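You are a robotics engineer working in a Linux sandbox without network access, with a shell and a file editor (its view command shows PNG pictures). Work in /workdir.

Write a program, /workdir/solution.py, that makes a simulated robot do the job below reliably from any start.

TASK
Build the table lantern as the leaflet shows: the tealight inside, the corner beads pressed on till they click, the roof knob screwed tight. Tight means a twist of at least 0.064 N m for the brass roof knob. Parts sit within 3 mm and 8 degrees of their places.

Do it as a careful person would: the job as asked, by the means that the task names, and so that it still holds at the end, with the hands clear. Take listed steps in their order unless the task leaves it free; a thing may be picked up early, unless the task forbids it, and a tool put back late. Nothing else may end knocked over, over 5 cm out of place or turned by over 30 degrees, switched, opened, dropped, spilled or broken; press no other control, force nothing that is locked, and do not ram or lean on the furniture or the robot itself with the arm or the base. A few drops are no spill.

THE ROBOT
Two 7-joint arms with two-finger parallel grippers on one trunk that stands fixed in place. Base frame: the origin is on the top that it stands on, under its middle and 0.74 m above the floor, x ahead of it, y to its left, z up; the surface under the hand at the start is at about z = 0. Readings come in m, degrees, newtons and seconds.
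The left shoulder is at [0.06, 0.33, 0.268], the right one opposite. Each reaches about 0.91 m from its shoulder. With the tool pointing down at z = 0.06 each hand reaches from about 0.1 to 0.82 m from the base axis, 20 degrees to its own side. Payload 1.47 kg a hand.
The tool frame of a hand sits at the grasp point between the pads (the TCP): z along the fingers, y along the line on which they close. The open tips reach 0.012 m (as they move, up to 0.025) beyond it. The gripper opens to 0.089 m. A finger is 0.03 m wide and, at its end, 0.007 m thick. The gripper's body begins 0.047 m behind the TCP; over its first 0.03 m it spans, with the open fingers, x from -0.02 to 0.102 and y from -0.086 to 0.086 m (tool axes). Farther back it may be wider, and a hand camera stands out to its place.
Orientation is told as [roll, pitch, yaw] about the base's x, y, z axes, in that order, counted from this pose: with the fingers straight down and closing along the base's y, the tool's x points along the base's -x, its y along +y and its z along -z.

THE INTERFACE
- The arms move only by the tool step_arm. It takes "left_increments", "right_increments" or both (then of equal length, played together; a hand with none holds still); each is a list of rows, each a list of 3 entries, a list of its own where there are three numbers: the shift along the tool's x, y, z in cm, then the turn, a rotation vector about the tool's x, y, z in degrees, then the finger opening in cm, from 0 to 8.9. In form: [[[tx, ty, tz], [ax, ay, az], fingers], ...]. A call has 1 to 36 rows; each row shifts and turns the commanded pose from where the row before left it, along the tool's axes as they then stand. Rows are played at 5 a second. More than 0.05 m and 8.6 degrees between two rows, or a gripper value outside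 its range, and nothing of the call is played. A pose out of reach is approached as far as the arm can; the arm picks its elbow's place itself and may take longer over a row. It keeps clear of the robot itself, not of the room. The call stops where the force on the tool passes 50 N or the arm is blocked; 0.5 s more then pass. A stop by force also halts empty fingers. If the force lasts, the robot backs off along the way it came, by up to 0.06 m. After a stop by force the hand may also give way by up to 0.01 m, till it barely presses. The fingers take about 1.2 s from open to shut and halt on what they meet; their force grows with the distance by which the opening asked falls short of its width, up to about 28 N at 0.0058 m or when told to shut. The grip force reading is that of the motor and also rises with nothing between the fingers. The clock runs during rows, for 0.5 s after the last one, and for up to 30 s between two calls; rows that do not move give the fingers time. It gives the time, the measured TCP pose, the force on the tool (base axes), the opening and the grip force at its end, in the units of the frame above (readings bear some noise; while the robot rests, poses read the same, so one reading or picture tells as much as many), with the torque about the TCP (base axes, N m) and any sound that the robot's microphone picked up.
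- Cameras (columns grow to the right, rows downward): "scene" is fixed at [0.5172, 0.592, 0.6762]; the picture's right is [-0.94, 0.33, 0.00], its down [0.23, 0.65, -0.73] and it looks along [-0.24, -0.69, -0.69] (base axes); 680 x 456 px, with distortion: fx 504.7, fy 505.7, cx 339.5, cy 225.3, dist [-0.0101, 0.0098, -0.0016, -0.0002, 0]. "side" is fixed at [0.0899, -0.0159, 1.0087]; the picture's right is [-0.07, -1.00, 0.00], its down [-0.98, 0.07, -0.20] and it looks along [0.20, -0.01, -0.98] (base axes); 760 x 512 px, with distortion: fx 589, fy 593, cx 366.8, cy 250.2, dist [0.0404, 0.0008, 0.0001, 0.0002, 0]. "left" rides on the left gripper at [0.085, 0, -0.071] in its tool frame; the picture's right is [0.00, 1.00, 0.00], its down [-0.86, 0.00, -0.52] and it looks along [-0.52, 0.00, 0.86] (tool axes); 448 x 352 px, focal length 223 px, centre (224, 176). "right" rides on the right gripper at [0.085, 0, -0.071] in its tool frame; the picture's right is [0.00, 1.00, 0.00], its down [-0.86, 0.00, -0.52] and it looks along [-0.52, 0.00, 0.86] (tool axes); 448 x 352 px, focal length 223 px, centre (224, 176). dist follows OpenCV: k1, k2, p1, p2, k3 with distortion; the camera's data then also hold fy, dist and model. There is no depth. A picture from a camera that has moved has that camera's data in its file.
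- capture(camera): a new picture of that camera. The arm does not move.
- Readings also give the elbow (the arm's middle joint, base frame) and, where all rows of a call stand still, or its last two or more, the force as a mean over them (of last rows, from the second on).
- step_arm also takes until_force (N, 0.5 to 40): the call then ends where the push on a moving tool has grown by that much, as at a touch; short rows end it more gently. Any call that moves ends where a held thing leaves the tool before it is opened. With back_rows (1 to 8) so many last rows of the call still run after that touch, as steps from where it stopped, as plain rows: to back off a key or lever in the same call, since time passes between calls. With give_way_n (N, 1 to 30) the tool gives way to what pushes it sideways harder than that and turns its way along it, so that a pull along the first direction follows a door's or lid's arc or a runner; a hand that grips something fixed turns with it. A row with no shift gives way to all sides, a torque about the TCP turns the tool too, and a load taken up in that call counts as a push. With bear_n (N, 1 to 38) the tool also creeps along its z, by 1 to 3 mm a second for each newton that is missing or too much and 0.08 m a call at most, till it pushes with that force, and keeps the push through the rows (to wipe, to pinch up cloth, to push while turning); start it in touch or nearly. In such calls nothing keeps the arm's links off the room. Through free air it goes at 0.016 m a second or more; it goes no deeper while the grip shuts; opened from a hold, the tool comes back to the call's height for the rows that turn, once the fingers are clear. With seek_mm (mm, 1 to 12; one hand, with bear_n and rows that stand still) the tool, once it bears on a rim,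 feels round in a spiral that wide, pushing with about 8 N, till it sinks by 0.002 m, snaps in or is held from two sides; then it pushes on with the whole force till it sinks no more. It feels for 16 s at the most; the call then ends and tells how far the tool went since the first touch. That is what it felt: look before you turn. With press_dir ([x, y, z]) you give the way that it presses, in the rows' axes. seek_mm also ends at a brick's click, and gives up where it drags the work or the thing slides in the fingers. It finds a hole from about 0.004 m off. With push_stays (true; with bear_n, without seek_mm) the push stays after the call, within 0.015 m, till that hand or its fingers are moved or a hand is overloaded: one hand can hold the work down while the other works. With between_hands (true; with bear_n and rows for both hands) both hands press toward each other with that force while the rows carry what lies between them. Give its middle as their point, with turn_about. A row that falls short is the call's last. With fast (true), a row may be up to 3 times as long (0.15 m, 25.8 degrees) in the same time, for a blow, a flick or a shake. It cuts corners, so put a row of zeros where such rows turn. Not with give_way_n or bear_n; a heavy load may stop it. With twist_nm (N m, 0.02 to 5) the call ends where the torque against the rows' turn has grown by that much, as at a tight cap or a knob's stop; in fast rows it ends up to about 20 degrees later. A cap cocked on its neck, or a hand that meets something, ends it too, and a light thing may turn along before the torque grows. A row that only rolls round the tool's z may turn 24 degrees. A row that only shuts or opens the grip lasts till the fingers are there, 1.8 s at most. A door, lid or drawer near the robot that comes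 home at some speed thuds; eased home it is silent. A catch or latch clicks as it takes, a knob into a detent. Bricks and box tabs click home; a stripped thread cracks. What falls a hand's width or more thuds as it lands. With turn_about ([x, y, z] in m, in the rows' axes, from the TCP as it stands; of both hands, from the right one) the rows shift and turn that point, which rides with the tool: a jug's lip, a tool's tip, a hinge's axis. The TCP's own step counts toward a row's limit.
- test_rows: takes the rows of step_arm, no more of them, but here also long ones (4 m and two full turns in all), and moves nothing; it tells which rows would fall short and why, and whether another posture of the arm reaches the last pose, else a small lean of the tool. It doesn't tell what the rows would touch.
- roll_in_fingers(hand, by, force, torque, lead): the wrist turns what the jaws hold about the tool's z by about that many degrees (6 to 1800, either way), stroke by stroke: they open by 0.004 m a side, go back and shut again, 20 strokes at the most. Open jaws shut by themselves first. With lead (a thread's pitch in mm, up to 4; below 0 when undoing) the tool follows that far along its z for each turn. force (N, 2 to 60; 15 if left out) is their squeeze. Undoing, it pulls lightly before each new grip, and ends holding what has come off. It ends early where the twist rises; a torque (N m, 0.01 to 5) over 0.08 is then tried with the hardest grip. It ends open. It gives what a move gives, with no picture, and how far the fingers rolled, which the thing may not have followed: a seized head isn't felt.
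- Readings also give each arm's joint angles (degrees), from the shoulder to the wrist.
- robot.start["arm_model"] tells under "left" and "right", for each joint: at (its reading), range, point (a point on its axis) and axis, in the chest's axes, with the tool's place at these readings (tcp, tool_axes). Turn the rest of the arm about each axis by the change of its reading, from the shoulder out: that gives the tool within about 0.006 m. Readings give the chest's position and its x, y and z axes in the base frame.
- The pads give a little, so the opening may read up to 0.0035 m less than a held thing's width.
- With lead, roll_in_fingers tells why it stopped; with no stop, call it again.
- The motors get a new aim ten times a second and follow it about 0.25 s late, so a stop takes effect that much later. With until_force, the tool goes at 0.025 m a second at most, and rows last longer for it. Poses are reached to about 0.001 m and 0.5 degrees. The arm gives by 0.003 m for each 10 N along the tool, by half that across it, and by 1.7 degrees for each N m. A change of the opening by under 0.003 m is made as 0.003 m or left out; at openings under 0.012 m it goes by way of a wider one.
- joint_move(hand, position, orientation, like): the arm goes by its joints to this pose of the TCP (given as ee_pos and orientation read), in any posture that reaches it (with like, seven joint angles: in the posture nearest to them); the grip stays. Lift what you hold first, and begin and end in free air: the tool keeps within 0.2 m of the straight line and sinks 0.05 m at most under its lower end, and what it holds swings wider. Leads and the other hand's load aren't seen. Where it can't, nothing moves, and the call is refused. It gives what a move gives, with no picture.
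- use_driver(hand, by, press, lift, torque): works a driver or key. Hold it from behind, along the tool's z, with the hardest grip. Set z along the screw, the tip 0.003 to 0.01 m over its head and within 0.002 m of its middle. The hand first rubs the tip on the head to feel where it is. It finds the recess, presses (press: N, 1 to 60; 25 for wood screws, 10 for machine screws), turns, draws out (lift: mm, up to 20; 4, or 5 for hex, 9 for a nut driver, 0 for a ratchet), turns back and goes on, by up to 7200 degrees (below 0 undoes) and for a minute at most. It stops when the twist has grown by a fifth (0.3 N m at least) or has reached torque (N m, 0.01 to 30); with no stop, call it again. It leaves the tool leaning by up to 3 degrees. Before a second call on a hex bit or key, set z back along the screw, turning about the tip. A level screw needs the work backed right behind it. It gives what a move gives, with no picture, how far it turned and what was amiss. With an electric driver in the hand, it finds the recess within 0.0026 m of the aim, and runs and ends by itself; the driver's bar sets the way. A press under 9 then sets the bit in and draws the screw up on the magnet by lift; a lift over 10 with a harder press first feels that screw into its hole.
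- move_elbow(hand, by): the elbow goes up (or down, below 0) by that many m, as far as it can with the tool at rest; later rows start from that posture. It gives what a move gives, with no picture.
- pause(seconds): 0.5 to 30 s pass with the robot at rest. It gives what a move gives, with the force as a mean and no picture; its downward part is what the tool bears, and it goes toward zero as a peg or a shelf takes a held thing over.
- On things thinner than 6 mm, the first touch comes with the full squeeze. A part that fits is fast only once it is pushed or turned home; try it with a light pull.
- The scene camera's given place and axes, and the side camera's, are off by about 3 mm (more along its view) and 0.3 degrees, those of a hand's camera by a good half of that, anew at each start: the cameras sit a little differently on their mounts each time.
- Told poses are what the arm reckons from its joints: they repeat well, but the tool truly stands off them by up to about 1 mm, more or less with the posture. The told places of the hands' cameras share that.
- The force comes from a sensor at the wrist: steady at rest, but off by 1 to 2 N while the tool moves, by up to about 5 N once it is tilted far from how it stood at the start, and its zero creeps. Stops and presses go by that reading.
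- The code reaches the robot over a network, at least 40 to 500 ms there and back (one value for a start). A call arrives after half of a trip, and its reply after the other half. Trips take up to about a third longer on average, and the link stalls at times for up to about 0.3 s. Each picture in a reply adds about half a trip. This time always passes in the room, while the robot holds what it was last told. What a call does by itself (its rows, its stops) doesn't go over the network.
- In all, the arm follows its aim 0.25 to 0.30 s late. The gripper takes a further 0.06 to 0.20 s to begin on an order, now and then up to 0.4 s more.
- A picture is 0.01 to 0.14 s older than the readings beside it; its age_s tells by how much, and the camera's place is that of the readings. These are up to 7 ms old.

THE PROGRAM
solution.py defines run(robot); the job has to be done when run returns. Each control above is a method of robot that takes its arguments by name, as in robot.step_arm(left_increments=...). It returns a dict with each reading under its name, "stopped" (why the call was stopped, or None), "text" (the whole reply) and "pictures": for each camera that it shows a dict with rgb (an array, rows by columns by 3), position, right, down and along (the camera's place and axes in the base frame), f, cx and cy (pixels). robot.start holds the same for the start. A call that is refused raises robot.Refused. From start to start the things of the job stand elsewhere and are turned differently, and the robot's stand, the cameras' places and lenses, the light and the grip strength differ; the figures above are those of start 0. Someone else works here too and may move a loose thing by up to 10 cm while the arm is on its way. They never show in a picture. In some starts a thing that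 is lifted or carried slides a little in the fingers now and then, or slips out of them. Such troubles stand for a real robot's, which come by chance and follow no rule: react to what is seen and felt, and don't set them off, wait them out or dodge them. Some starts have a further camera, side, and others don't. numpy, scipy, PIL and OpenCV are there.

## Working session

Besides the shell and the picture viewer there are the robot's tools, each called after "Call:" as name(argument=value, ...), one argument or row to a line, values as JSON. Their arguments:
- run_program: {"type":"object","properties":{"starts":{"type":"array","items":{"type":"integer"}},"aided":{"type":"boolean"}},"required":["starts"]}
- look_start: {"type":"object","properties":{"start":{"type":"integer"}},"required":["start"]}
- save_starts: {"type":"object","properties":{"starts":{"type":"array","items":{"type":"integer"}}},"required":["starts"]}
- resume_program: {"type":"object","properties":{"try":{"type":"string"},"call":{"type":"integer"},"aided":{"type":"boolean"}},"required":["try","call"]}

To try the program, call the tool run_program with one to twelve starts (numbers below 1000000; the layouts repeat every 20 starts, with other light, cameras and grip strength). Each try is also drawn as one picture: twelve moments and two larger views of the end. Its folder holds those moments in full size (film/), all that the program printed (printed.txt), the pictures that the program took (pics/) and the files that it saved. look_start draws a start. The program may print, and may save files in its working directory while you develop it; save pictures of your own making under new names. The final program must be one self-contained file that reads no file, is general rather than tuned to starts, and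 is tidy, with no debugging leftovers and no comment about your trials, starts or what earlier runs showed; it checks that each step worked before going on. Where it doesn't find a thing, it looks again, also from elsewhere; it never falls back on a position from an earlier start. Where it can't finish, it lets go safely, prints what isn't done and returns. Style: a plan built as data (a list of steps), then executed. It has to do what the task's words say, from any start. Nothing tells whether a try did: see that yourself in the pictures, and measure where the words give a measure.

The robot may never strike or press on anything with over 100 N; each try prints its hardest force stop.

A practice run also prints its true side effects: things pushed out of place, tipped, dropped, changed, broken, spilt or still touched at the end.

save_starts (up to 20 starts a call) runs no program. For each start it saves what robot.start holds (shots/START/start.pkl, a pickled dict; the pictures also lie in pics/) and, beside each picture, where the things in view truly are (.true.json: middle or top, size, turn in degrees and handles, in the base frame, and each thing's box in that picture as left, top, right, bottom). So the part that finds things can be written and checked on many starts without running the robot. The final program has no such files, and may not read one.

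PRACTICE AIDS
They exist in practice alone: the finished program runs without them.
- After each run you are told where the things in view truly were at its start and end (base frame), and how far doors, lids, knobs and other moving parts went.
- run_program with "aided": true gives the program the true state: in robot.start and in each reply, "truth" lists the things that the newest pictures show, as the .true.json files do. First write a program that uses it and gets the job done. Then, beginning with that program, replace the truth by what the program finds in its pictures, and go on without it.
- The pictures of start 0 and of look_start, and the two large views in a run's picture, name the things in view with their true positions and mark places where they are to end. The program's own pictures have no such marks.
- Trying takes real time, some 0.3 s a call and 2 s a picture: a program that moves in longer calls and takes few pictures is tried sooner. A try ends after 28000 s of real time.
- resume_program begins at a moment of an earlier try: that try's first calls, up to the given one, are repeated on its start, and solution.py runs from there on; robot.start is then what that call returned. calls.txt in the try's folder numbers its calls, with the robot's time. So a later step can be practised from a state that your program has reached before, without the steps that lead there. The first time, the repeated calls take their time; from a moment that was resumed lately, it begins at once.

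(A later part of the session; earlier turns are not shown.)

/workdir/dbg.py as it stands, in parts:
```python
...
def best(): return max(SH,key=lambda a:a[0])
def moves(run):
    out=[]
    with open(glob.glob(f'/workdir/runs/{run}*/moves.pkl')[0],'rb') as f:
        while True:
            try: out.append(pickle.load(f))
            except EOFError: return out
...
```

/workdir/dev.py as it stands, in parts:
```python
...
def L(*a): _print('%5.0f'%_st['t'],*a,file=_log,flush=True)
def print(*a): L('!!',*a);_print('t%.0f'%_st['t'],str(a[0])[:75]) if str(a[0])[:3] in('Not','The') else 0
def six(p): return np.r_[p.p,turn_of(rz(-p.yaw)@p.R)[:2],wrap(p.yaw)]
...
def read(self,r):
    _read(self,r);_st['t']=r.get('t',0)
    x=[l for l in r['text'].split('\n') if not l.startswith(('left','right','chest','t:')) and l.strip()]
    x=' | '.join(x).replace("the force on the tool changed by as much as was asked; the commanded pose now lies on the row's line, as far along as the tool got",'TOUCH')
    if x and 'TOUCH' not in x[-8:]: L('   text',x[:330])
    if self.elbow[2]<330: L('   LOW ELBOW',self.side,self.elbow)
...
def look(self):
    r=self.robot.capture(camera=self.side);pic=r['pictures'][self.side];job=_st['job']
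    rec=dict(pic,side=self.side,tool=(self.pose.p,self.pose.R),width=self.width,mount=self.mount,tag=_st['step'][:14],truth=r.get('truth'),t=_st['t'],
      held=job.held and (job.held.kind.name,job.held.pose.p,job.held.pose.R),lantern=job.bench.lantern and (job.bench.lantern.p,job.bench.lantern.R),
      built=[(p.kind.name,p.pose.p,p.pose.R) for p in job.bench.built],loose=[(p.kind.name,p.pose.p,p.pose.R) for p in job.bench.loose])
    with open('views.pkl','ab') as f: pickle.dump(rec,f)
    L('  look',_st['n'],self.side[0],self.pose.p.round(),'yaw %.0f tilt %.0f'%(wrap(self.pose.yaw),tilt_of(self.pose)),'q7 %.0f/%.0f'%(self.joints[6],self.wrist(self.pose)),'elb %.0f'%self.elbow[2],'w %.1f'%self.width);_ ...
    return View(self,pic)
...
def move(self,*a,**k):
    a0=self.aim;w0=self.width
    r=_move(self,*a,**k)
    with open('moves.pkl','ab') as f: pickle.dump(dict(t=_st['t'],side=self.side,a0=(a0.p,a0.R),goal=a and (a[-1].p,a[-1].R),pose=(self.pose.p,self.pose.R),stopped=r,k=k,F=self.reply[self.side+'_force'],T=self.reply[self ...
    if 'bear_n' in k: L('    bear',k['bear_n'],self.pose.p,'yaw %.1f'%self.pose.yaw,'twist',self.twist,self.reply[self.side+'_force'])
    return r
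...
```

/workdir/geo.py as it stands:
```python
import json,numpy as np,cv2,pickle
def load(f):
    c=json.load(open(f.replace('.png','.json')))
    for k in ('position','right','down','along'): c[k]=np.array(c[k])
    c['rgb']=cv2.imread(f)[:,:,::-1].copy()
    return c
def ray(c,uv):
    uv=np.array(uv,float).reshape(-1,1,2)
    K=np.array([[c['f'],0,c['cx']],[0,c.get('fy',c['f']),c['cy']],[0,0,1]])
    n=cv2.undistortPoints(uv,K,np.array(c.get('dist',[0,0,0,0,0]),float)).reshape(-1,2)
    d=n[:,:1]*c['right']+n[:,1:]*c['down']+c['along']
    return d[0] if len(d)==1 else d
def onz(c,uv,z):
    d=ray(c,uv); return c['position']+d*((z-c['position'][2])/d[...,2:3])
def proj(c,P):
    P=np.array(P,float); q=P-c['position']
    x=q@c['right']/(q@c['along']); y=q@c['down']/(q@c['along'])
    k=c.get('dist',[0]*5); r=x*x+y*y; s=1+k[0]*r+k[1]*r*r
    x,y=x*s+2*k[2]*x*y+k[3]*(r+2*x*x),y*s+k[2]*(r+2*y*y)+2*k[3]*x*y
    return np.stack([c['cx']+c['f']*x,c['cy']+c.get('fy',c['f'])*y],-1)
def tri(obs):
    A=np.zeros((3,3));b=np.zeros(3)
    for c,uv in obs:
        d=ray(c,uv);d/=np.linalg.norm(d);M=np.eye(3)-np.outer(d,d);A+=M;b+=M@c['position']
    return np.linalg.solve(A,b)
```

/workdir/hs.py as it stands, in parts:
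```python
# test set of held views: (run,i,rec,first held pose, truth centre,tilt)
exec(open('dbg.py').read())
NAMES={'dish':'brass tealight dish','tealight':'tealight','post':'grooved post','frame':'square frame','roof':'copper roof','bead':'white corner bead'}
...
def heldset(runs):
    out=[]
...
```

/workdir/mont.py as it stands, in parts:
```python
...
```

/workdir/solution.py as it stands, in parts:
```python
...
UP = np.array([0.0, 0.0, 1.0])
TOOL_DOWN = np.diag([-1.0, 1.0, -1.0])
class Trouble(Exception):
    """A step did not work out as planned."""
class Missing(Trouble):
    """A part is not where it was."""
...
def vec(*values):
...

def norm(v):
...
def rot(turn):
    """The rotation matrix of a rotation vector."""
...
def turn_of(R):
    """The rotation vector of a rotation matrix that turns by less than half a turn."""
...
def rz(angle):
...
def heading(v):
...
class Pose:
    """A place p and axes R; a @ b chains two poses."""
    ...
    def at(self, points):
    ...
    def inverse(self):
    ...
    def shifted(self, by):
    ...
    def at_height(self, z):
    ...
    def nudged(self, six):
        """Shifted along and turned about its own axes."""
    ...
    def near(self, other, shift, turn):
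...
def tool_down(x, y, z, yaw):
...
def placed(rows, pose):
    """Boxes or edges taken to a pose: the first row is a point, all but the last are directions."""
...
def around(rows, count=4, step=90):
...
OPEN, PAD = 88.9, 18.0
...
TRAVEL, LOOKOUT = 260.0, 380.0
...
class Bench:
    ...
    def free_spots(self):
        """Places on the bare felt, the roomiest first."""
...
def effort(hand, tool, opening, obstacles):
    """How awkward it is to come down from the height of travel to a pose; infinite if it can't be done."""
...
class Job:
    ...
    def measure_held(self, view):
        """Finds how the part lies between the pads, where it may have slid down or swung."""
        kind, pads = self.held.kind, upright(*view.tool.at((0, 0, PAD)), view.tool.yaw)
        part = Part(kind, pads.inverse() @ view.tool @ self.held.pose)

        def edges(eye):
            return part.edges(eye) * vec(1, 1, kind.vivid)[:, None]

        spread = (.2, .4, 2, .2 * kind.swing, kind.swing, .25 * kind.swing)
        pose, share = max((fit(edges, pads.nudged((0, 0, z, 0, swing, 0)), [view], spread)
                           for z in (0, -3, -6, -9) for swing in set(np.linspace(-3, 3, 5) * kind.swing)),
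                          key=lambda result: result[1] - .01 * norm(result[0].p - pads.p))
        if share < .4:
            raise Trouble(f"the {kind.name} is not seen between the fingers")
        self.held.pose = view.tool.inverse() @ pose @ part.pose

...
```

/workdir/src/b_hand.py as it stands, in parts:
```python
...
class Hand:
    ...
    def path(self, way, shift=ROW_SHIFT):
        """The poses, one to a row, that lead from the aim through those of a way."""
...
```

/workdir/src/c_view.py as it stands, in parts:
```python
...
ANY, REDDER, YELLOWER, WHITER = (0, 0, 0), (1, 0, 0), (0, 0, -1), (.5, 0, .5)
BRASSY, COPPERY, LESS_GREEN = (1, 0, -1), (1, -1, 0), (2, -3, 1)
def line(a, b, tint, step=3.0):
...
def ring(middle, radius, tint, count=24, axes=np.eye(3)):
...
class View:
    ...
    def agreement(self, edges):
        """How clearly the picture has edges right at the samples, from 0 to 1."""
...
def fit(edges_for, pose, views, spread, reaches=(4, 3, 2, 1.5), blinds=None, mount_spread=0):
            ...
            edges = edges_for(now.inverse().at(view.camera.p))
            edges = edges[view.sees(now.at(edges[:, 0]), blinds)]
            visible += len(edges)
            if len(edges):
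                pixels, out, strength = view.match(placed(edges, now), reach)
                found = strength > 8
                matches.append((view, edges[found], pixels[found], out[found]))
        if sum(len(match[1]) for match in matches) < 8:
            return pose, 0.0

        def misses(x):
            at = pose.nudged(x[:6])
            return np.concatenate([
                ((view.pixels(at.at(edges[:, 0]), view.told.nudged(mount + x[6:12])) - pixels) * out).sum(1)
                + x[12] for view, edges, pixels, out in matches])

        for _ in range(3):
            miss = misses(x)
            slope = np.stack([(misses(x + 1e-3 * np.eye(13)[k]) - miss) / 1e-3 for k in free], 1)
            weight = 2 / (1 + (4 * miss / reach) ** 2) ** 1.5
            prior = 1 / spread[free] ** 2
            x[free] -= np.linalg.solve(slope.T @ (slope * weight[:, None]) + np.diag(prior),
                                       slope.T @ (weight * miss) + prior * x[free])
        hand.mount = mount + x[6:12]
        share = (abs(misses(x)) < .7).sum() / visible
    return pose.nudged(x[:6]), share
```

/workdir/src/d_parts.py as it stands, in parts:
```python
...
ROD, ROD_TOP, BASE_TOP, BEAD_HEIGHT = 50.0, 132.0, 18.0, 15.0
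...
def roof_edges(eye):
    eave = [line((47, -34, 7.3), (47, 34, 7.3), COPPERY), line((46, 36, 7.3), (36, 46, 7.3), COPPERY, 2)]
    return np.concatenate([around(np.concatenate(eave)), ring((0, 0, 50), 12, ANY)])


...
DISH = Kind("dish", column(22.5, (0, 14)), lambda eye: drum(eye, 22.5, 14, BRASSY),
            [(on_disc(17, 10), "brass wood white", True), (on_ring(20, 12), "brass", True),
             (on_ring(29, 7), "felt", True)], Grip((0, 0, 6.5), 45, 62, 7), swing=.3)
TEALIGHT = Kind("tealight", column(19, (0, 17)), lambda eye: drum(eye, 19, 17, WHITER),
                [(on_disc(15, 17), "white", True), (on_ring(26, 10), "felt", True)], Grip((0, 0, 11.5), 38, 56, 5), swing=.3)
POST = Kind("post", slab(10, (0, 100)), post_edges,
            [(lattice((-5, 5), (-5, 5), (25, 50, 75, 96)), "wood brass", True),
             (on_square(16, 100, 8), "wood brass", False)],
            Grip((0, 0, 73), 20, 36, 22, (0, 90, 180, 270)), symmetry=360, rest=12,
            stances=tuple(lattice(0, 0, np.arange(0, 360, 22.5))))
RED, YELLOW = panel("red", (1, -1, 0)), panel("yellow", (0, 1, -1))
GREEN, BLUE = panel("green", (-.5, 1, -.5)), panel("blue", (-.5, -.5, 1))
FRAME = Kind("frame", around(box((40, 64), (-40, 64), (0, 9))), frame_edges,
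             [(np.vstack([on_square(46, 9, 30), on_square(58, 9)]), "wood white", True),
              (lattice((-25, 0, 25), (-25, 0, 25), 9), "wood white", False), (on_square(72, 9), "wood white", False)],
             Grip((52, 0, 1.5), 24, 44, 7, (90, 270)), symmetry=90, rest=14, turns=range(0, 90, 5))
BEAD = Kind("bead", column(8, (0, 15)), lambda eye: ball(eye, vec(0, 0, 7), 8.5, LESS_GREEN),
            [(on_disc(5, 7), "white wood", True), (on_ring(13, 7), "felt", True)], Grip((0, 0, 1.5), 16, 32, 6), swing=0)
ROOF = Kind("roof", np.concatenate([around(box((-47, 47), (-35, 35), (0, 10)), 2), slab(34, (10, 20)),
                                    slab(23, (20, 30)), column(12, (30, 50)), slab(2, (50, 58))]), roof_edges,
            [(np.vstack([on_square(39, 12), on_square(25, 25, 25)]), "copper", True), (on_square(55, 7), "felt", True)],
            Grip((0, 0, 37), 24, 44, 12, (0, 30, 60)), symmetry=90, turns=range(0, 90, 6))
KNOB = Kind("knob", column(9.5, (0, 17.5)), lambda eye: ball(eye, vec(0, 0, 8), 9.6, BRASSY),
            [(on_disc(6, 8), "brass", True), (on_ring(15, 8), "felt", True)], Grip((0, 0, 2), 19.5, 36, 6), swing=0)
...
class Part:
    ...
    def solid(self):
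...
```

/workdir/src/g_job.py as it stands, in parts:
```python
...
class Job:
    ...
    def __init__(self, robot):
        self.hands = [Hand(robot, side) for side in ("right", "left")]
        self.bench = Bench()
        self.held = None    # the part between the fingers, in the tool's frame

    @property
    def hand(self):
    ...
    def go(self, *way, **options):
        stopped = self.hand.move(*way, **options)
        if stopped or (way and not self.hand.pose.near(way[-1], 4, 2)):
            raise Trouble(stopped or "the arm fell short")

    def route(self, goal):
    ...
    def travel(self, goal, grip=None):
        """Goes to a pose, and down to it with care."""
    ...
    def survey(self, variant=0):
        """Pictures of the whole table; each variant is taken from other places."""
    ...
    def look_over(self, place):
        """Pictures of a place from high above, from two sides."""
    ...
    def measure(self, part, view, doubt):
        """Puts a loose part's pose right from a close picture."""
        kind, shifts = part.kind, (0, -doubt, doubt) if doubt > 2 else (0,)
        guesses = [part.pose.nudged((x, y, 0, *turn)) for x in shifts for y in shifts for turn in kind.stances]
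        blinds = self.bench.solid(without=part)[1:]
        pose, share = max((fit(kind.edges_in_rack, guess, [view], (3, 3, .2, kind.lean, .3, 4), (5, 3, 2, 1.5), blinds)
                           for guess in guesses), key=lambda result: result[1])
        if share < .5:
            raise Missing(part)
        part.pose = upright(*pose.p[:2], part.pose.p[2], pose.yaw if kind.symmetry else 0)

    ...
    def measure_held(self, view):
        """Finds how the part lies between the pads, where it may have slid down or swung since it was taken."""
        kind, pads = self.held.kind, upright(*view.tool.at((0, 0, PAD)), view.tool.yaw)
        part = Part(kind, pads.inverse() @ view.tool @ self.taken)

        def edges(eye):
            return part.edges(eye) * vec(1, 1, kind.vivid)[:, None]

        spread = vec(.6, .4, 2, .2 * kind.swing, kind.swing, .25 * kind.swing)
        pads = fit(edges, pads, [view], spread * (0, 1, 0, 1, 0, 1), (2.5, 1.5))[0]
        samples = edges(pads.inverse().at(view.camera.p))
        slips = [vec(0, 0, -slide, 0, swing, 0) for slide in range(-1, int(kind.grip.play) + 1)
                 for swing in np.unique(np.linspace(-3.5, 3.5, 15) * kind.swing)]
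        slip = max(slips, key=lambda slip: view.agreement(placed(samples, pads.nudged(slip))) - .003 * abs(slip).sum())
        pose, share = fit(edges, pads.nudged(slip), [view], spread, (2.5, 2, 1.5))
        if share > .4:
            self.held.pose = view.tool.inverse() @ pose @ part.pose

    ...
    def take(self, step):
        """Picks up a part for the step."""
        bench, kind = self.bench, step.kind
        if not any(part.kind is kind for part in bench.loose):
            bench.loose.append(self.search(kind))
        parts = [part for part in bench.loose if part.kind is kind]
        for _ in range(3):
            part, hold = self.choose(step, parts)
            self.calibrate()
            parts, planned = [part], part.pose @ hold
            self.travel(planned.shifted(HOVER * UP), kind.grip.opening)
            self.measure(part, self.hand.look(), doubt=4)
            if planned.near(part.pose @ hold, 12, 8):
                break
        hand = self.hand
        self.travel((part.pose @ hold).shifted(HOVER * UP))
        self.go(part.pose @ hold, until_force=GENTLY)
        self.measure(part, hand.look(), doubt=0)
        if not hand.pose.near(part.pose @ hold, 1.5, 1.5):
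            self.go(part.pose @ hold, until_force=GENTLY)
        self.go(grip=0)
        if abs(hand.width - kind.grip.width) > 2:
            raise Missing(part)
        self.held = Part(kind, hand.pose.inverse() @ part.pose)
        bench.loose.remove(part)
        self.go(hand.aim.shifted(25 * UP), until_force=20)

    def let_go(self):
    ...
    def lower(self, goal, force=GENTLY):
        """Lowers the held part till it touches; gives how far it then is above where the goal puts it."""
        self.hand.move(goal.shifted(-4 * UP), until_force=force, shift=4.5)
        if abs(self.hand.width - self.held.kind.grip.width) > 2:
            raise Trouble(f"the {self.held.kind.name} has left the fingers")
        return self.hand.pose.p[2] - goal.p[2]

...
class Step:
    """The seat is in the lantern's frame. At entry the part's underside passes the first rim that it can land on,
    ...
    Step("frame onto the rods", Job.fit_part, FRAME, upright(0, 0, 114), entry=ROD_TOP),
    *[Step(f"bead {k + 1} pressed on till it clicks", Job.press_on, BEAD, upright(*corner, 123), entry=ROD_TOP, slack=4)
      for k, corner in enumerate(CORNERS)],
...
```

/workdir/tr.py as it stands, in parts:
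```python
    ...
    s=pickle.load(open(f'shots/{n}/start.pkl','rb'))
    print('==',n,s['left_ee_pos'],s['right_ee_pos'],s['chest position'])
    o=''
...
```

```bash
cd /workdir && cat dev.py mk.sh tl.sh lg.sh att.py; cat dbg.py
```

```text
# ======== development logging (not part of the final program)
import pickle,time as _time
np.set_printoptions(precision=2,suppress=True,linewidth=200)
_log=open('log.txt','w');_st={'t':0,'n':0,'job':None,'step':''};_print=print
def L(*a): _print('%5.0f'%_st['t'],*a,file=_log,flush=True)
def print(*a): L('!!',*a);_print('t%.0f'%_st['t'],str(a[0])[:75]) if str(a[0])[:3] in('Not','The') else 0
def six(p): return np.r_[p.p,turn_of(rz(-p.yaw)@p.R)[:2],wrap(p.yaw)]
def sixt(p): return np.r_[p.p,turn_of(p.R)]
_read=Hand.read
def read(self,r):
    _read(self,r);_st['t']=r.get('t',0)
    x=[l for l in r['text'].split('\n') if not l.startswith(('left','right','chest','t:')) and l.strip()]
    x=' | '.join(x).replace("the force on the tool changed by as much as was asked; the commanded pose now lies on the row's line, as far along as the tool got",'TOUCH')
    if x and 'TOUCH' not in x[-8:]: L('   text',x[:330])
    if self.elbow[2]<330: L('   LOW ELBOW',self.side,self.elbow)
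Hand.read=read
def look(self):
    r=self.robot.capture(camera=self.side);pic=r['pictures'][self.side];job=_st['job']
    rec=dict(pic,side=self.side,tool=(self.pose.p,self.pose.R),width=self.width,mount=self.mount,tag=_st['step'][:14],truth=r.get('truth'),t=_st['t'],
      held=job.held and (job.held.kind.name,job.held.pose.p,job.held.pose.R),lantern=job.bench.lantern and (job.bench.lantern.p,job.bench.lantern.R),
      built=[(p.kind.name,p.pose.p,p.pose.R) for p in job.bench.built],loose=[(p.kind.name,p.pose.p,p.pose.R) for p in job.bench.loose])
    with open('views.pkl','ab') as f: pickle.dump(rec,f)
    L('  look',_st['n'],self.side[0],self.pose.p.round(),'yaw %.0f tilt %.0f'%(wrap(self.pose.yaw),tilt_of(self.pose)),'q7 %.0f/%.0f'%(self.joints[6],self.wrist(self.pose)),'elb %.0f'%self.elbow[2],'w %.1f'%self.width);_st['n']+=1
    return View(self,pic)
Hand.look=look
_fit=fit;_shares=[]
def fit(*a,**k):
    r=_fit(*a,**k);_shares.append(r[1]);return r
def _wrap(cls,name,after):
    f=getattr(cls,name)
    def g(self,*a,**k):
        _shares.clear();before=after(self,None,None,*a,**k);r='FAIL'
        try: r=f(self,*a,**k);return r
        finally: after(self,before if before is not None else 0,r,*a,**k)
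    setattr(cls,name,g)
def sh(): return 'share %.2f (first %.2f)'%(max(_shares),_shares[0]) if _shares else ''
def a_measure(s,b,r,part,view,**k):
    if b is None: return part.pose
    L('    part',part.kind.name,six(b.inverse()@part.pose)[[0,1,5]],sh(),r or '')
def a_lantern(s,b,r,*a,**k):
    if b is None: return s.bench.lantern
    L('    lantern',six(s.bench.lantern),sh(),s.hand.mount if k else '',r or '')
def a_held(s,b,r,*a,**k):
    if b is None: return s.held.pose
    P=Pose((0,0,18));L('    held',sixt(P.inverse()@s.held.pose@b.inverse()@P),sh(),r or '')
def a_lower(s,b,r,goal,*a,**k):
    if b is None: return 1
    L('    lower',r if r=='FAIL' else round(r,1),'off',(s.hand.pose.p-goal.p)[:2],'F',s.hand.reply[s.hand.side+'_force'],a,'stop' if s.hand.reply['stopped'] else 'free')
def a_find(s,b,r,kind,*a,**k):
    if b is None: return 1
    L('    find',kind.name,r if r=='FAIL' else [six(p.pose)[[0,1,5]].round().tolist() for p in r])
def a_line(s,b,r,step,goal):
    if b is None: return 1
    if r!='FAIL': L('    host shift',(s.bench.lantern@step.seat).inverse().at((r@s.held.pose).p),sh() and _shares[-1])
_wrap(Job,'measure',a_measure);_wrap(Job,'measure_lantern',a_lantern);_wrap(Job,'measure_held',a_held);_wrap(Job,'lower',a_lower);_wrap(Bench,'find',a_find);_wrap(Job,'line_up',a_line)
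for _s in PLAN:
    def _a(job,step,f=_s.action):
        _st['job'],_st['step']=job,step.name;L('==',step.name);return f(job,step)
    _s.action=_a
_reaches=Hand.reaches
def reaches(self,way):
    r=_reaches(self,way)
    if not r: L('    barred',self.side,way[-1].p.round(),'yaw %.0f tilt %.0f'%(wrap(way[-1].yaw),tilt_of(way[-1])))
    return r
Hand.reaches=reaches
_lg=Job.let_go
def let_go(self):
    _lg(self);self.hand.look()
Job.let_go=let_go
_do=Hand.do
def do(self,c,**k):
    r=_do(self,c,**k);L('    do',c,self.pose.p,'w %.1f'%self.width);return r
Hand.do=do
_move=Hand.move
def move(self,*a,**k):
    a0=self.aim;w0=self.width
    r=_move(self,*a,**k)
    with open('moves.pkl','ab') as f: pickle.dump(dict(t=_st['t'],side=self.side,a0=(a0.p,a0.R),goal=a and (a[-1].p,a[-1].R),pose=(self.pose.p,self.pose.R),stopped=r,k=k,F=self.reply[self.side+'_force'],T=self.reply[self.side+'_ft_torque'],w=self.width,G=self.reply[self.side+'_grip_force'],q=self.joints,elb=self.elbow,held=_st['job'].held and _st['job'].held.kind.name),f)
    if 'bear_n' in k: L('    bear',k['bear_n'],self.pose.p,'yaw %.1f'%self.pose.yaw,'twist',self.twist,self.reply[self.side+'_force'])
    return r
Hand.move=move
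_run=run
def run(robot):
    t0=_time.time()
    try: _run(robot)
    except Exception as e:
        import traceback;L(traceback.format_exc());_print('CRASH',repr(e)[:200],traceback.extract_tb(e.__traceback__)[-1][1:3]);raise SystemExit(1)
    finally: L('real %.0f s'%(_time.time()-t0))
#!/bin/bash
cd /workdir; if [ "$1" = final ]; then cat src/[a-g]_*.py > solution.py; else cat src/[a-g]_*.py dev.py > solution.py; fi; python -c "exec(open('solution.py').read().replace(\"open('log.txt','w')\",'None'))"
#!/bin/bash
# tl.sh RUN [context] [max]: troubles of a run with context
for d in runs/$1*; do echo "### $d $(tail -1 $d/log.txt)"; grep -B${2:-0} -m${3:-8} '!!' $d/log.txt | grep -v '^--' | sed 's/the force on the tool changed.*/TOUCH/; s/  */ /g' | cut -c1-${4:-150}; done
#!/bin/bash
# lg.sh RUN START t0 t1
awk -v a=$3 -v b=$4 '$1>=a && $1<=b' runs/$1_start$2/log.txt | sed 's/the force on the tool changed.*/TOUCH/; s/  */ /g; s/(first [0-9.]*)//' | cut -c1-${5:-170}
import sys,glob,re,collections
res=collections.defaultdict(list)
for f in sorted(glob.glob(f'runs/{sys.argv[1]}*/log.txt')):
    cur=None
    for l in open(f):
        w=l.split()
        if len(w)>2 and w[1]=='==': cur=[];res['panel' if 'panel' in l else w[2]].append(cur)
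        elif len(w)>2 and w[1]=='lower' and cur is not None: cur.append(w[2])
for k,a in res.items():
    a=[x for x in a if x]
    if not a: continue
    one=[float(x[0]) for x in a if len(x)==1 and x[0]!='FAIL']
    print(k,len(a),'first time',len(one),'left %.1f..%.1f'%(min(one),max(one)) if one else '','| others:','; '.join(','.join(x[:5]) for x in a if len(x)>1)[:420])
import glob,types,pickle,time
for f in sorted(glob.glob('/workdir/src/[a-g]_*.py')): exec(open(f).read())
from geo import load
from mont import mont
np.set_printoptions(precision=2,suppress=True,linewidth=170)
class FH:
    def __init__(s,mount=None): s.mount=np.zeros(6) if mount is None else np.array(mount,float);s.balance=np.ones(3)
def mkview(c,hand,width=88.9):
    if isinstance(c,str): c=load(c)
    hand.pose=Pose(1000*np.array(c['position']),np.array([c['right'],c['down'],c['along']]).T)@CAMERA_IN_TOOL.inverse();hand.width=width
    return View(hand,c)
def overlay(v,fn,pose,k=4,blinds=None,crop=12,gain=1):
    im=cv2.resize(np.clip(v.image[:,:,::-1]*gain,0,255).astype(np.uint8),None,fx=k,fy=k,interpolation=cv2.INTER_CUBIC)
    E=placed(fn(pose.inverse().at(v.camera.p)),pose);P0=v.pixels(E[:,0]);E=E[v.sees(E[:,0],blinds)]
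    if not len(E): return im[:50,:50]
    q,n,ok=v.match(E,1.5);ok=ok>8;P=v.pixels(E[:,0])
    for a,b,o in zip(P,q,ok): cv2.circle(im,tuple(np.round((a+.5)*k-.5).astype(int).tolist()),1,(255,0,0) if o and norm(a-b)<.7 else (0,0,255),-1)
    if crop is None: return im
    a=np.maximum((P.min(0)-crop)*k,0).astype(int);b=((P.max(0)+crop)*k).astype(int)
    return im[a[1]:b[1],a[0]:b[0]]
def six(p): return np.r_[p.p,turn_of(rz(-p.yaw)@p.R)[:2],wrap(p.yaw)]
def recs(run):
    out=[]
    with open(glob.glob(f'/workdir/runs/{run}*/views.pkl')[0],'rb') as f:
        while True:
            try: out.append(pickle.load(f))
            except EOFError: return out
def rview(r,H=None):
    H=H or FH(r['mount']);H.pose=Pose(*r['tool']);H.width=r['width'];return View(H,r)
def sheet(R,cols=4,scale=1,idx=None):
    idx=range(len(R)) if idx is None else idx
    mont([R[i]['rgb'][:,:,::-1].copy() for i in idx],'v/a.png',cols,scale,[f"{i} {R[i]['tag']}" for i in idx])
CAMERA_IN_TOOL = Pose((85, 0, -71), np.array([[0, -.8556, -.5176], [1, 0, 0], [0, -.5176, .8556]]))
KINDS={k.name:k for k in (BASE,DISH,TEALIGHT,POST,RED,YELLOW,GREEN,BLUE,FRAME,BEAD,ROOF,KNOB,RACK,LEAFLET)}
def rbench(r):
    b=Bench();b.lantern=r['lantern'] and Pose(*r['lantern']);b.built=[Part(KINDS[n],Pose(p,R)) for n,p,R in r['built']];b.loose=[Part(KINDS[n],Pose(p,R)) for n,p,R in r['loose']]
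    return b,r['held'] and Part(KINDS[r['held'][0]],Pose(*r['held'][1:]))
def crop(r,x0,y0,x1,y1,k=3): return cv2.resize(r['rgb'][y0:y1,x0:x1,::-1].copy(),None,fx=k,fy=k,interpolation=cv2.INTER_CUBIC)
def rjob(r,mount=None):
    j=Job.__new__(Job);v=rview(r,FH(mount) if mount is not None else None);j.hands=[v.hand];j.bench,j.held=rbench(r);return j,v
_fit0=fit;SH=[]
def fit(*a,**k):
    r=_fit0(*a,**k);SH.append((r[1],r[0]));return r
def best(): return max(SH,key=lambda a:a[0])
def moves(run):
    out=[]
    with open(glob.glob(f'/workdir/runs/{run}*/moves.pkl')[0],'rb') as f:
        while True:
            try: out.append(pickle.load(f))
            except EOFError: return out
def tsix(p): return np.r_[p.p,turn_of(rz(-p.yaw)@p.R@TOOL_DOWN)[:2],wrap(p.yaw)]
def showmoves(run,t0,t1):
    for m in moves(run):
        if t0<=m['t']<=t1: print('%.0f'%m['t'],m['side'][0],'goal',tsix(Pose(*m['goal'])).round(1) if m['goal'] else None,'got',tsix(Pose(*m['pose'])).round(1),m['k'],(m['stopped'] or '')[:30],'F',m['F'],'w %.1f'%m['w'],'q',np.round(m['q']).astype(int),m['elb'].round())
```

```bash
cd /workdir && cat > t20.py <<'E'
from dbg import *
import os
for d in sorted(glob.glob('runs/02[57]_*')):
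    run=os.path.basename(d)
    if not os.path.exists(d+'/moves.pkl'): continue
    M=moves(run)
    for i,m in enumerate(M):
        if m['stopped'] and 'changed by as much' not in m['stopped']: print(run,m['t'],m['held'],m['stopped'][:70],'from z %.0f to z %.0f'%(m['a0'][0][2],m['pose'][0][2]),'w %.1f'%m['w'])
# force rise at stops
import collections
A=collections.defaultdict(list)
for d in sorted(glob.glob('runs/027_*')):
    M=moves(os.path.basename(d))
    for a,m in zip(M,M[1:]):
        if m['stopped'] and 'changed by' in m['stopped'] and a['side']==m['side']:
            dz=m['pose'][0][2]-m['goal'][0][2]
            A[(m['k'].get('until_force'),'shift' in m['k'],m['held'])].append((round(m['F'][2]-a['F'][2],1),round(dz)))
for k,v in A.items(): print(k,len(v),np.percentile([x[0] for x in v],[0,10,50,90,100]),[x for x in v if x[0]<2.5][:12])
E
OMP_NUM_THREADS=1 python t20.py; grep -h "lantern \[.*\] share.*\[" runs/027*/log.txt | cut -c1-170 | head -30; cat t19.py | head -60
```

```text
025_start4 342.6 post stopped in row 3 (right hand): the held thing left the tool; the comma from z 138 to z 261 w 0.0
027_start43 567.2 frame stopped in row 1 (right hand): the held thing left the tool; the comma from z 65 to z 65 w 0.0
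027_start43 901.6 knob stopped in row 1 (right hand): the held thing left the tool; the comma from z 27 to z 52 w 0.0
027_start51 159.7 dish stopped in row 5 (right hand): the held thing left the tool; the comma from z 55 to z 228 w 0.0
(4.0, True, 'dish') 16 [-0.3   0.1   0.55  1.2   1.5 ] [(1.1, 3), (0.7, 4), (1.0, 4), (0.3, 3), (-0.3, 6), (0.4, 3), (0.9, 4), (0.2, 4), (1.5, 3), (0.4, 3), (0.7, 4), (0.1, 6)]
(4.0, True, 'tealight') 14 [0.2  0.4  0.7  1.04 1.2 ] [(1.1, 6), (0.5, 4), (0.8, 5), (0.9, 5), (0.2, 5), (0.8, 5), (0.4, 5), (0.4, 5), (0.7, 5), (1.2, 6), (0.4, 4), (0.7, 4)]
(4.0, True, 'post') 53 [-0.1   0.32  0.7   1.08  1.6 ] [(0.4, 122), (0.5, 3), (0.8, 2), (0.8, 3), (0.7, 121), (0.7, 3), (0.9, 4), (0.7, 4), (0.8, 4), (0.5, 3), (0.8, 3), (-0.1, 3)]
(4.0, True, 'blue panel') 13 [-0.2   0.04  0.8   1.    1.  ] [(0.2, 5), (0.3, 4), (0.0, 4), (0.8, 4), (1.0, 4), (0.7, 5), (0.8, 0), (1.0, 5), (-0.2, 98), (0.9, 4), (0.5, 2), (0.8, 3)]
(4.0, True, 'green panel') 17 [-0.3  -0.18  0.7   1.04  1.2 ] [(0.7, 4), (0.8, 4), (1.2, 4), (0.9, 5), (0.7, 4), (1.1, 5), (0.9, 98), (0.8, 99), (0.8, 5), (0.0, 101), (0.7, 4), (-0.1, 100)]
(4.0, True, 'yellow panel') 53 [-0.6  -0.4   0.    0.86  1.1 ] [(-0.1, 100), (0.1, 100), (-0.1, 99), (0.0, 100), (0.0, 100), (-0.1, 100), (0.0, 99), (0.7, 100), (0.2, 100), (0.9, 100), (-0.1, 99), (-0.1, 99)]
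(8.0, True, 'yellow panel') 1 [-0.3 -0.3 -0.3 -0.3 -0.3] [(-0.3, 96)]
(4.0, True, 'red panel') 12 [0.2  0.21 0.9  1.19 1.6 ] [(0.9, 3), (1.6, 3), (0.9, 4), (0.2, 4), (1.0, 3), (1.1, 3), (0.3, 4), (0.9, 4), (0.7, 99), (0.2, 2), (1.1, 4), (1.2, 4)]
(4.0, True, 'frame') 11 [0.4 0.4 1.1 2.1 2.2] [(1.1, 4), (1.4, 4), (2.1, 3), (1.2, 3), (2.2, 4), (0.4, 4), (1.6, 4), (0.4, 4), (1.0, 4), (0.4, 4), (0.9, 4)]
(4.0, True, 'bead') 53 [-2.2  -0.18  0.5   0.98  1.5 ] [(1.2, 4), (-0.3, 5), (0.5, 5), (0.4, 14), (-0.1, 13), (0.0, 13), (-0.3, 8), (0.4, 5), (0.9, 6), (0.1, 10), (1.1, 5), (1.4, 5)]
(4.0, True, None) 39 [-0.5   0.38  0.8   1.3   1.6 ] [(0.8, 5), (0.7, 4), (0.8, 5), (0.2, 4), (0.8, 4), (0.4, 4), (0.5, 4), (1.0, 4), (0.7, 4), (0.4, 4), (1.1, 4), (0.6, 4)]
(8.0, True, 'bead') 5 [-2.1  -1.42 -0.4   0.48  1.  ] [(-2.1, 4), (1.0, 7), (-0.4, 6), (-0.3, 6), (-0.4, 6)]
(4.0, True, 'roof') 16 [-0.2  -0.05  0.65  1.4   1.4 ] [(1.4, 5), (0.1, 9), (1.2, 5), (1.4, 5), (1.4, 5), (0.6, 16), (0.9, 6), (1.3, 5), (-0.1, 10), (0.6, 4), (0.7, 11), (0.0, 11)]
(4.0, True, 'knob') 43 [0.  0.2 0.6 0.9 1.6] [(0.8, 4), (0.6, 4), (0.6, 7), (0.6, 8), (0.2, 8), (0.7, 8), (0.8, 8), (0.6, 8), (0.7, 8), (0.8, 8), (0.6, 8), (0.8, 8)]
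(8.0, True, 'post') 1 [-1.2 -1.2 -1.2 -1.2 -1.2] [(-1.2, 5)]
(8.0, True, 'roof') 1 [-0.2 -0.2 -0.2 -0.2 -0.2] [(-0.2, 6)]
(8.0, True, 'tealight') 1 [-0.4 -0.4 -0.4 -0.4 -0.4] [(-0.4, 6)]
(6.0, False, 'green panel') 1 [0. 0. 0. 0. 0.] [(0.0, 9)]
(8.0, True, 'green panel') 1 [0. 0. 0. 0. 0.] [(0.0, 96)]
(4.0, False, None) 1 [-0.3 -0.3 -0.3 -0.3 -0.3] [(-0.3, 98)]
   76     lantern [319.16  30.97   0.22   0.04   0.08   3.9 ] share 0.91 (first 0.91) [-0.68 -0.33  2.15  0.06 -0.14 -0.08] 
  190     lantern [318.62  32.52   0.05   0.06   0.11   4.25] share 0.94 (first 0.94) [ 0.97  1.41  1.35 -0.18  0.15  0.06] 
   76     lantern [330.99  35.85   0.12  -0.03  -0.03 -10.32] share 0.89 (first 0.89) [-0.16  1.95  2.03  0.06  0.05  0.03] 
  229     lantern [332.23  36.99  -0.43  -0.09  -0.08 -10.08] share 0.94 (first 0.94) [-0.01  0.84 -4.17  0.1   0.02 -0.03] 
   79     lantern [343.04  -6.14  -0.31   0.1    0.17  -6.29] share 0.92 (first 0.92) [-3.93  0.15 -2.85 -0.05 -0.08  0.03] 
  244     lantern [344.44  -6.46   0.02   0.     0.12  -6.22] share 0.90 (first 0.90) [ 1.43 -0.91  1.21 -0.25 -0.09 -0.09] 
   86     lantern [ 347.39 -103.43   -0.03   -0.03   -0.08   -1.2 ] share 0.93 (first 0.93) [0.27 2.23 1.14 0.19 0.06 0.03] 
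  399     lantern [ 349.68 -107.29    0.     -0.15   -0.21    0.22] share 0.90 (first 0.86) [-2.66  1.04  2.5   0.02  0.02  0.07] 
   81     lantern [ 252.64 -304.13    0.      0.      0.      4.76] share 0.32 (first 0.30) [ 0.46 -1.36 -0.06  0.11  0.01 -0.  ] FAIL
  132     lantern [ 296.52 -276.19    0.07    0.11    0.03    3.46] share 0.97 (first 0.97) [-0.7   0.04  1.06  0.08  0.01  0.03] 
  145     lantern [361.12  -0.13   0.     0.     0.    13.68] share 0.29 (first 0.14) [-1.37  0.39 -0.1  -0.16 -0.21 -0.1 ] FAIL
  194     lantern [333.17  58.17  -0.05   0.04   0.12  14.48] share 0.92 (first 0.92) [-2.28  1.06 -0.14  0.12 -0.14 -0.03] 
  352     lantern [333.32  57.94   0.28   0.06  -0.02  14.88] share 0.94 (first 0.94) [ 1.9   1.47  3.64 -0.02  0.15  0.06] 
   75     lantern [347.04   9.9    0.01  -0.01   0.04  -0.17] share 0.90 (first 0.89) [-1.51  2.56  2.04  0.01 -0.06 -0.01] 
  195     lantern [346.98  10.61  -0.04  -0.11  -0.05   0.33] share 0.91 (first 0.91) [-0.78  2.2  -0.32 -0.05 -0.1  -0.07] 
   77     lantern [349.41  40.68   0.02   0.04   0.26  -2.24] share 0.85 (first 0.85) [-1.55 -1.69  2.51  0.02 -0.    0.04] 
  280     lantern [350.6   40.65   0.    -0.04   0.03  -2.6 ] share 0.92 (first 0.92) [0.71 1.4  0.63 0.02 0.04 0.02] 
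   92     lantern [ 386.5  -193.31    0.29   -0.01    0.12    0.66] share 0.89 (first 0.89) [-0.14 -1.87  2.    0.03 -0.04 -0.06] 
  823     lantern [ 394.43 -199.7     0.22   -0.09   -0.     -7.01] share 0.88 (first 0.88) [ 2.01  1.7   2.97  0.15 -0.06 -0.08] 
   83     lantern [232.42 -19.73  -0.01  -0.07  -0.02 -10.16] share 0.95 (first 0.95) [-0.3   1.45 -0.3  -0.11  0.02  0.03] 
  224     lantern [233.63 -17.38   0.4   -0.02  -0.05 -10.03] share 0.96 (first 0.96) [ 1.37 -0.07  3.67  0.22 -0.07 -0.06] 
   89     lantern [343.19 -20.04   0.03  -0.01   0.01   0.6 ] share 0.89 (first 0.88) [-1.03  1.57  3.26 -0.16  0.05  0.02] 
  226     lantern [344.03 -18.93   0.42  -0.08  -0.04   0.92] share 0.91 (first 0.91) [ 0.09  1.32  5.2  -0.19  0.16  0.09] 
   83     lantern [234.73  14.89   0.     0.     0.    -8.67] share 0.30 (first 0.30) [-1.53  0.12  0.06 -0.16  0.03  0.05] FAIL
  133     lantern [161.11  11.8   -0.02   0.07   0.07  -8.6 ] share 0.94 (first 0.94) [-1.74  0.05 -0.62 -0.04 -0.04 -0.01] 
  299     lantern [162.06  12.39  -0.05   0.02   0.09  -8.74] share 0.96 (first 0.96) [-1.75  3.42 -0.75  0.13  0.05 -0.02] 
exec(open('hs.py').read())
import sys,collections
S=pickle.load(open('held.pkl','rb'))
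res=collections.defaultdict(list);cnt=collections.Counter();t0=time.time()
for run,i,r,first,T,c in S:
    n=r['held'][0];cnt[run,n]+=1
    if not any(a in n for a in sys.argv[1:]) or cnt[run,n]>(8 if n in('bead','post') or run[-2:]=='48' else 2): continue
    j,v=rjob(r);first=Pose(*first);out=[];k=j.held.kind
    pads=upright(*v.tool.at((0,0,PAD)),v.tool.yaw);slid=T and (1000*vec(*T['centre'])-c)[2]<-3
    for dz,sw in ((0,0),(2,2),(1,-3)) if slid else ((0,0),(min(6,k.grip.play-2),0),(3,3)):
        j.taken=j.held.pose=v.tool.inverse()@pads.nudged((0,0,dz,0,sw*k.swing/2,0))@pads.inverse()@v.tool@first
        j.measure_held(v)
        P=v.tool@j.held.pose;out.append(np.r_[pads.inverse().at(P.p),SH[-1][0]])
        if dz==0: err=pads.R.T@(1000*vec(*T['centre'])-P.at((0,0,MID.get(n,47.5)))) if T else np.zeros(3);sw0=turn_of(first.R@j.held.pose.R.T)[1];ch=pads.inverse().at(P.p)-pads.inverse().at((v.tool@first).p)
    out=np.array(out);dev=abs(out[1:,:3]-out[0,:3]).max(0)
    res[n].append(np.r_[abs(err),dev,abs(sw0),abs(ch),out[0,3]])
    if dev[0]>1.2 or dev[2]>2.5 or abs(err).max()>2.2: print(run[-2:],i,n,'err',err,'dev',dev,out[:,3],'change',ch,'%.1f'%sw0)
for n,a in res.items(): a=np.array(a);print(n[:4],len(a),'err',a[:,:3].mean(0),'dev',a[:,3:6].mean(0),'swing %.1f'%a[:,6].mean(),'change',a[:,7:10].mean(0),'min share %.2f'%a[:,10].min())
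```

```bash
cd /workdir && python - <<'E'
import re
def sub(f,a,b,n=1):
    s=open(f).read(); assert s.count(a)>=1,(f,a); open(f,'w').write(s.replace(a,b,n))
G='src/g_job.py'
sub(G,'''        self.held = None    # the part between the fingers, in the tool's frame
''','''        self.held = None     # the part between the fingers, in the tool's frame
        self.taken = None    # its pose there when the fingers shut on it
''')
sub(G,'''        stopped = self.hand.move(*way, **options)
        if stopped or (way and not self.hand.pose.near(way[-1], 4, 2)):
            raise Trouble(stopped or "the arm fell short")
''','''        """Moves all the way; the last stretch gets a second try, as the arm drifts and feels touches that are none."""
        hand = self.hand
        stopped = hand.move(*way, **options)
        if way and (stopped and "until_force" in options or not stopped and not hand.pose.near(way[-1], 3, 1.5)):
            self.check_grip()
            stopped = hand.move(way[-1], **options)
        self.check_grip()
        if stopped or (way and not hand.pose.near(way[-1], 4, 2)):
            raise Trouble(stopped or "the arm fell short")

    def check_grip(self):
        if self.held and self.hand.width < self.held.kind.grip.width - 2:
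            raise Trouble(f"the {self.held.kind.name} has left the fingers")
''')
sub(G,'''        guesses = [part.pose.nudged((x, y, 0, *turn)) for x in shifts for y in shifts for turn in kind.stances]
''','''        guesses = [part.pose.nudged((x, y, 0, *turn)) for x in shifts for y in shifts for turn in kind.stances
                   if doubt or not turn[2]]
''')
sub(G,'''        if share < .5:
            raise Missing(part)
''','''        if share < .4:
            raise Missing(part)
''')
sub(G,'''for slide in range(-1, int(kind.grip.play) + 1)''','''for slide in range(-3, int(kind.grip.play) + 1)''')
sub(G,'''view.agreement(placed(samples, pads.nudged(slip))) - .003 * abs(slip).sum())''','''view.agreement(placed(samples, pads.nudged(slip)))
                   - .003 * abs(slip).sum() - .02 * np.count_nonzero(slip))''')
sub(G,'''        if not hand.pose.near(part.pose @ hold, 1.5, 1.5):
''','''        if not hand.pose.near(part.pose @ hold, 1.3, .8):
''')
sub(G,'''        self.held = Part(kind, hand.pose.inverse() @ part.pose)
''','''        miss = hand.pose.inverse() @ part.pose @ hold
        self.taken = Pose(miss.p * (1, 0, 1), rot(turn_of(miss.R) * (0, 1, 0))) @ hold.inverse()
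        self.held = Part(kind, self.taken)
''')
sub(G,'''        self.hand.move(goal.shifted(-4 * UP), until_force=force, shift=4.5)
        if abs(self.hand.width - self.held.kind.grip.width) > 2:
            raise Trouble(f"the {self.held.kind.name} has left the fingers")
''','''        self.hand.move(goal.shifted(-12 * UP), until_force=force, shift=4.5)
        self.check_grip()
''')
sub(G,"entry=ROD_TOP, slack=4)","entry=ROD_TOP, slack=5.5)")
sub('src/c_view.py','''    return pose.nudged(x[:6]), share
''','''    hand.mount = hand.mount if share > .6 else mount
    return pose.nudged(x[:6]), share
''')
sub('src/c_view.py','''            return pose, 0.0
''','''            share = 0.0
            break
''')
sub('src/d_parts.py','''    eave = [line((47, -34, 7.3), (47, 34, 7.3), COPPERY), line((46, 36, 7.3), (36, 46, 7.3), COPPERY, 2)]
    return np.concatenate([around(np.concatenate(eave)), ring((0, 0, 50), 12, ANY)])
''','''    """An eave shows as an edge only where the slope above it faces the eye."""
    eaves = around(np.concatenate([line((46.8, -34, 9.3), (46.8, 34, 9.3), COPPERY),
                                   line((45.8, 35.8, 9.3), (35.8, 45.8, 9.3), COPPERY, 2)]))
    slope = .65 * np.cross(eaves[:, 1], UP) + .76 * UP
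    return np.concatenate([eaves[((eye - eaves[:, 0]) * slope).sum(1) > 3], ring((0, 0, 51.5), 11.85, ANY)])
''')
E
cat > x1.py <<'E'

# ======== drop experiment
def drop(job,step):
    hand=job.hand
    try:
        job.take(step);hand=job.hand
        h=RNG.choice([0,15,30,50,80,130]);k=job.held.kind
        if h: job.go(hand.aim.shifted(h*UP))
        lost=Part(k,hand.pose@job.held.pose);job.held=None
        hand.move(grip=min(OPEN,k.grip.width+25),rest=8)
        L('DROP',k.name,h+25,six(lost.pose))
        hand.move(hand.aim.at_height(max(hand.aim.p[2],TRAVEL)),until_force=25)
        _st['step']='drop '+k.name
        for v in job.look_over(lost.pose.p): pass
    except Trouble as e:
        L('!!',e);job.held=None;hand.move(grip=60);hand.move(hand.aim.at_height(max(hand.aim.p[2],TRAVEL)),until_force=25)
def tip(job,step):
    """set a ball down turned by 40..80 degrees"""
    try:
        step=dataclasses.replace(step,tilts=(-30,))
        job.take(step);hand=job.hand;k=job.held.kind;c=vec(0,0,8 if k is KNOB else 7);r=9.6 if k is KNOB else 8.5
        spot=[s for s,room in job.bench.free_spots() if room>=50 and 300<norm((s-hand.shoulder)[:2])<480][0]
        mid=job.held.pose.at(c);t=RNG.choice([0,15,30,40]);best=None
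        for yaw in range(0,360,20):
            R=rz(yaw)@TOOL_DOWN@rot((0,t,0));tool=Pose(spot+r*UP-R@mid,R)
            e=effort(hand,tool,k.grip.opening,job.bench.solid())
            if best is None or e<best[0]: best=e,tool
        tool=best[1];job.travel(tool.shifted(25*UP));job.lower(tool);L('TIP',k.name,t,'tilt',np.degrees(np.arccos((hand.pose@job.held.pose).R[2,2])),spot)
        _st['step']='tip '+k.name;hand.look();job.let_go();hand.move(rest=15);hand.look()
        for w in (-100,0,100):
            out=spot-hand.shoulder;job.travel(tool_down(spot[0],spot[1],70,heading(out)+hand.sign*(w+180)),OPEN);hand.look()
    except Trouble as e:
        L('!!',e);job.held=None;hand=job.hand;hand.move(grip=60);hand.move(hand.aim.at_height(max(hand.aim.p[2],TRAVEL)),until_force=25)
import dataclasses
S={s.kind:s for s in PLAN if s.kind}
def final(job,step):
    _st['step']='end survey';job.survey(0)
def mk(f,k):
    def a(job,step):
        _st['job'],_st['step']=job,step.name;L('==',step.name);return f(job,step)
    return dataclasses.replace(S[k],action=a,name=f.__name__[0]+' '+k.name) if k else Step('end',a)
_run2=run
def run(robot):
    global RNG,PLAN
    RNG=np.random.default_rng(int(abs(robot.start['left_ee_pos'][0])*1e4)+int(robot.start['pictures']['left']['rgb'].sum()))
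    pan=[RED,GREEN,BLUE,YELLOW];RNG.shuffle(pan)
    PLAN=[PLAN[0],mk(tip,BEAD),mk(tip if RNG.random()<.5 else drop,KNOB),mk(drop,BEAD),mk(drop,BEAD),mk(drop,POST),mk(drop,pan[0]),mk(drop,POST),mk(drop,pan[1]),mk(drop,TEALIGHT),mk(drop,DISH),mk(drop,ROOF),mk(drop,FRAME),mk(final,None)]
    _run2(robot)
E
cat src/[a-g]_*.py dev.py x1.py > solution.py && python -c "exec(open('solution.py').read().replace(\"open('log.txt','w')\",'None'))"
```

```text
(no output)
```

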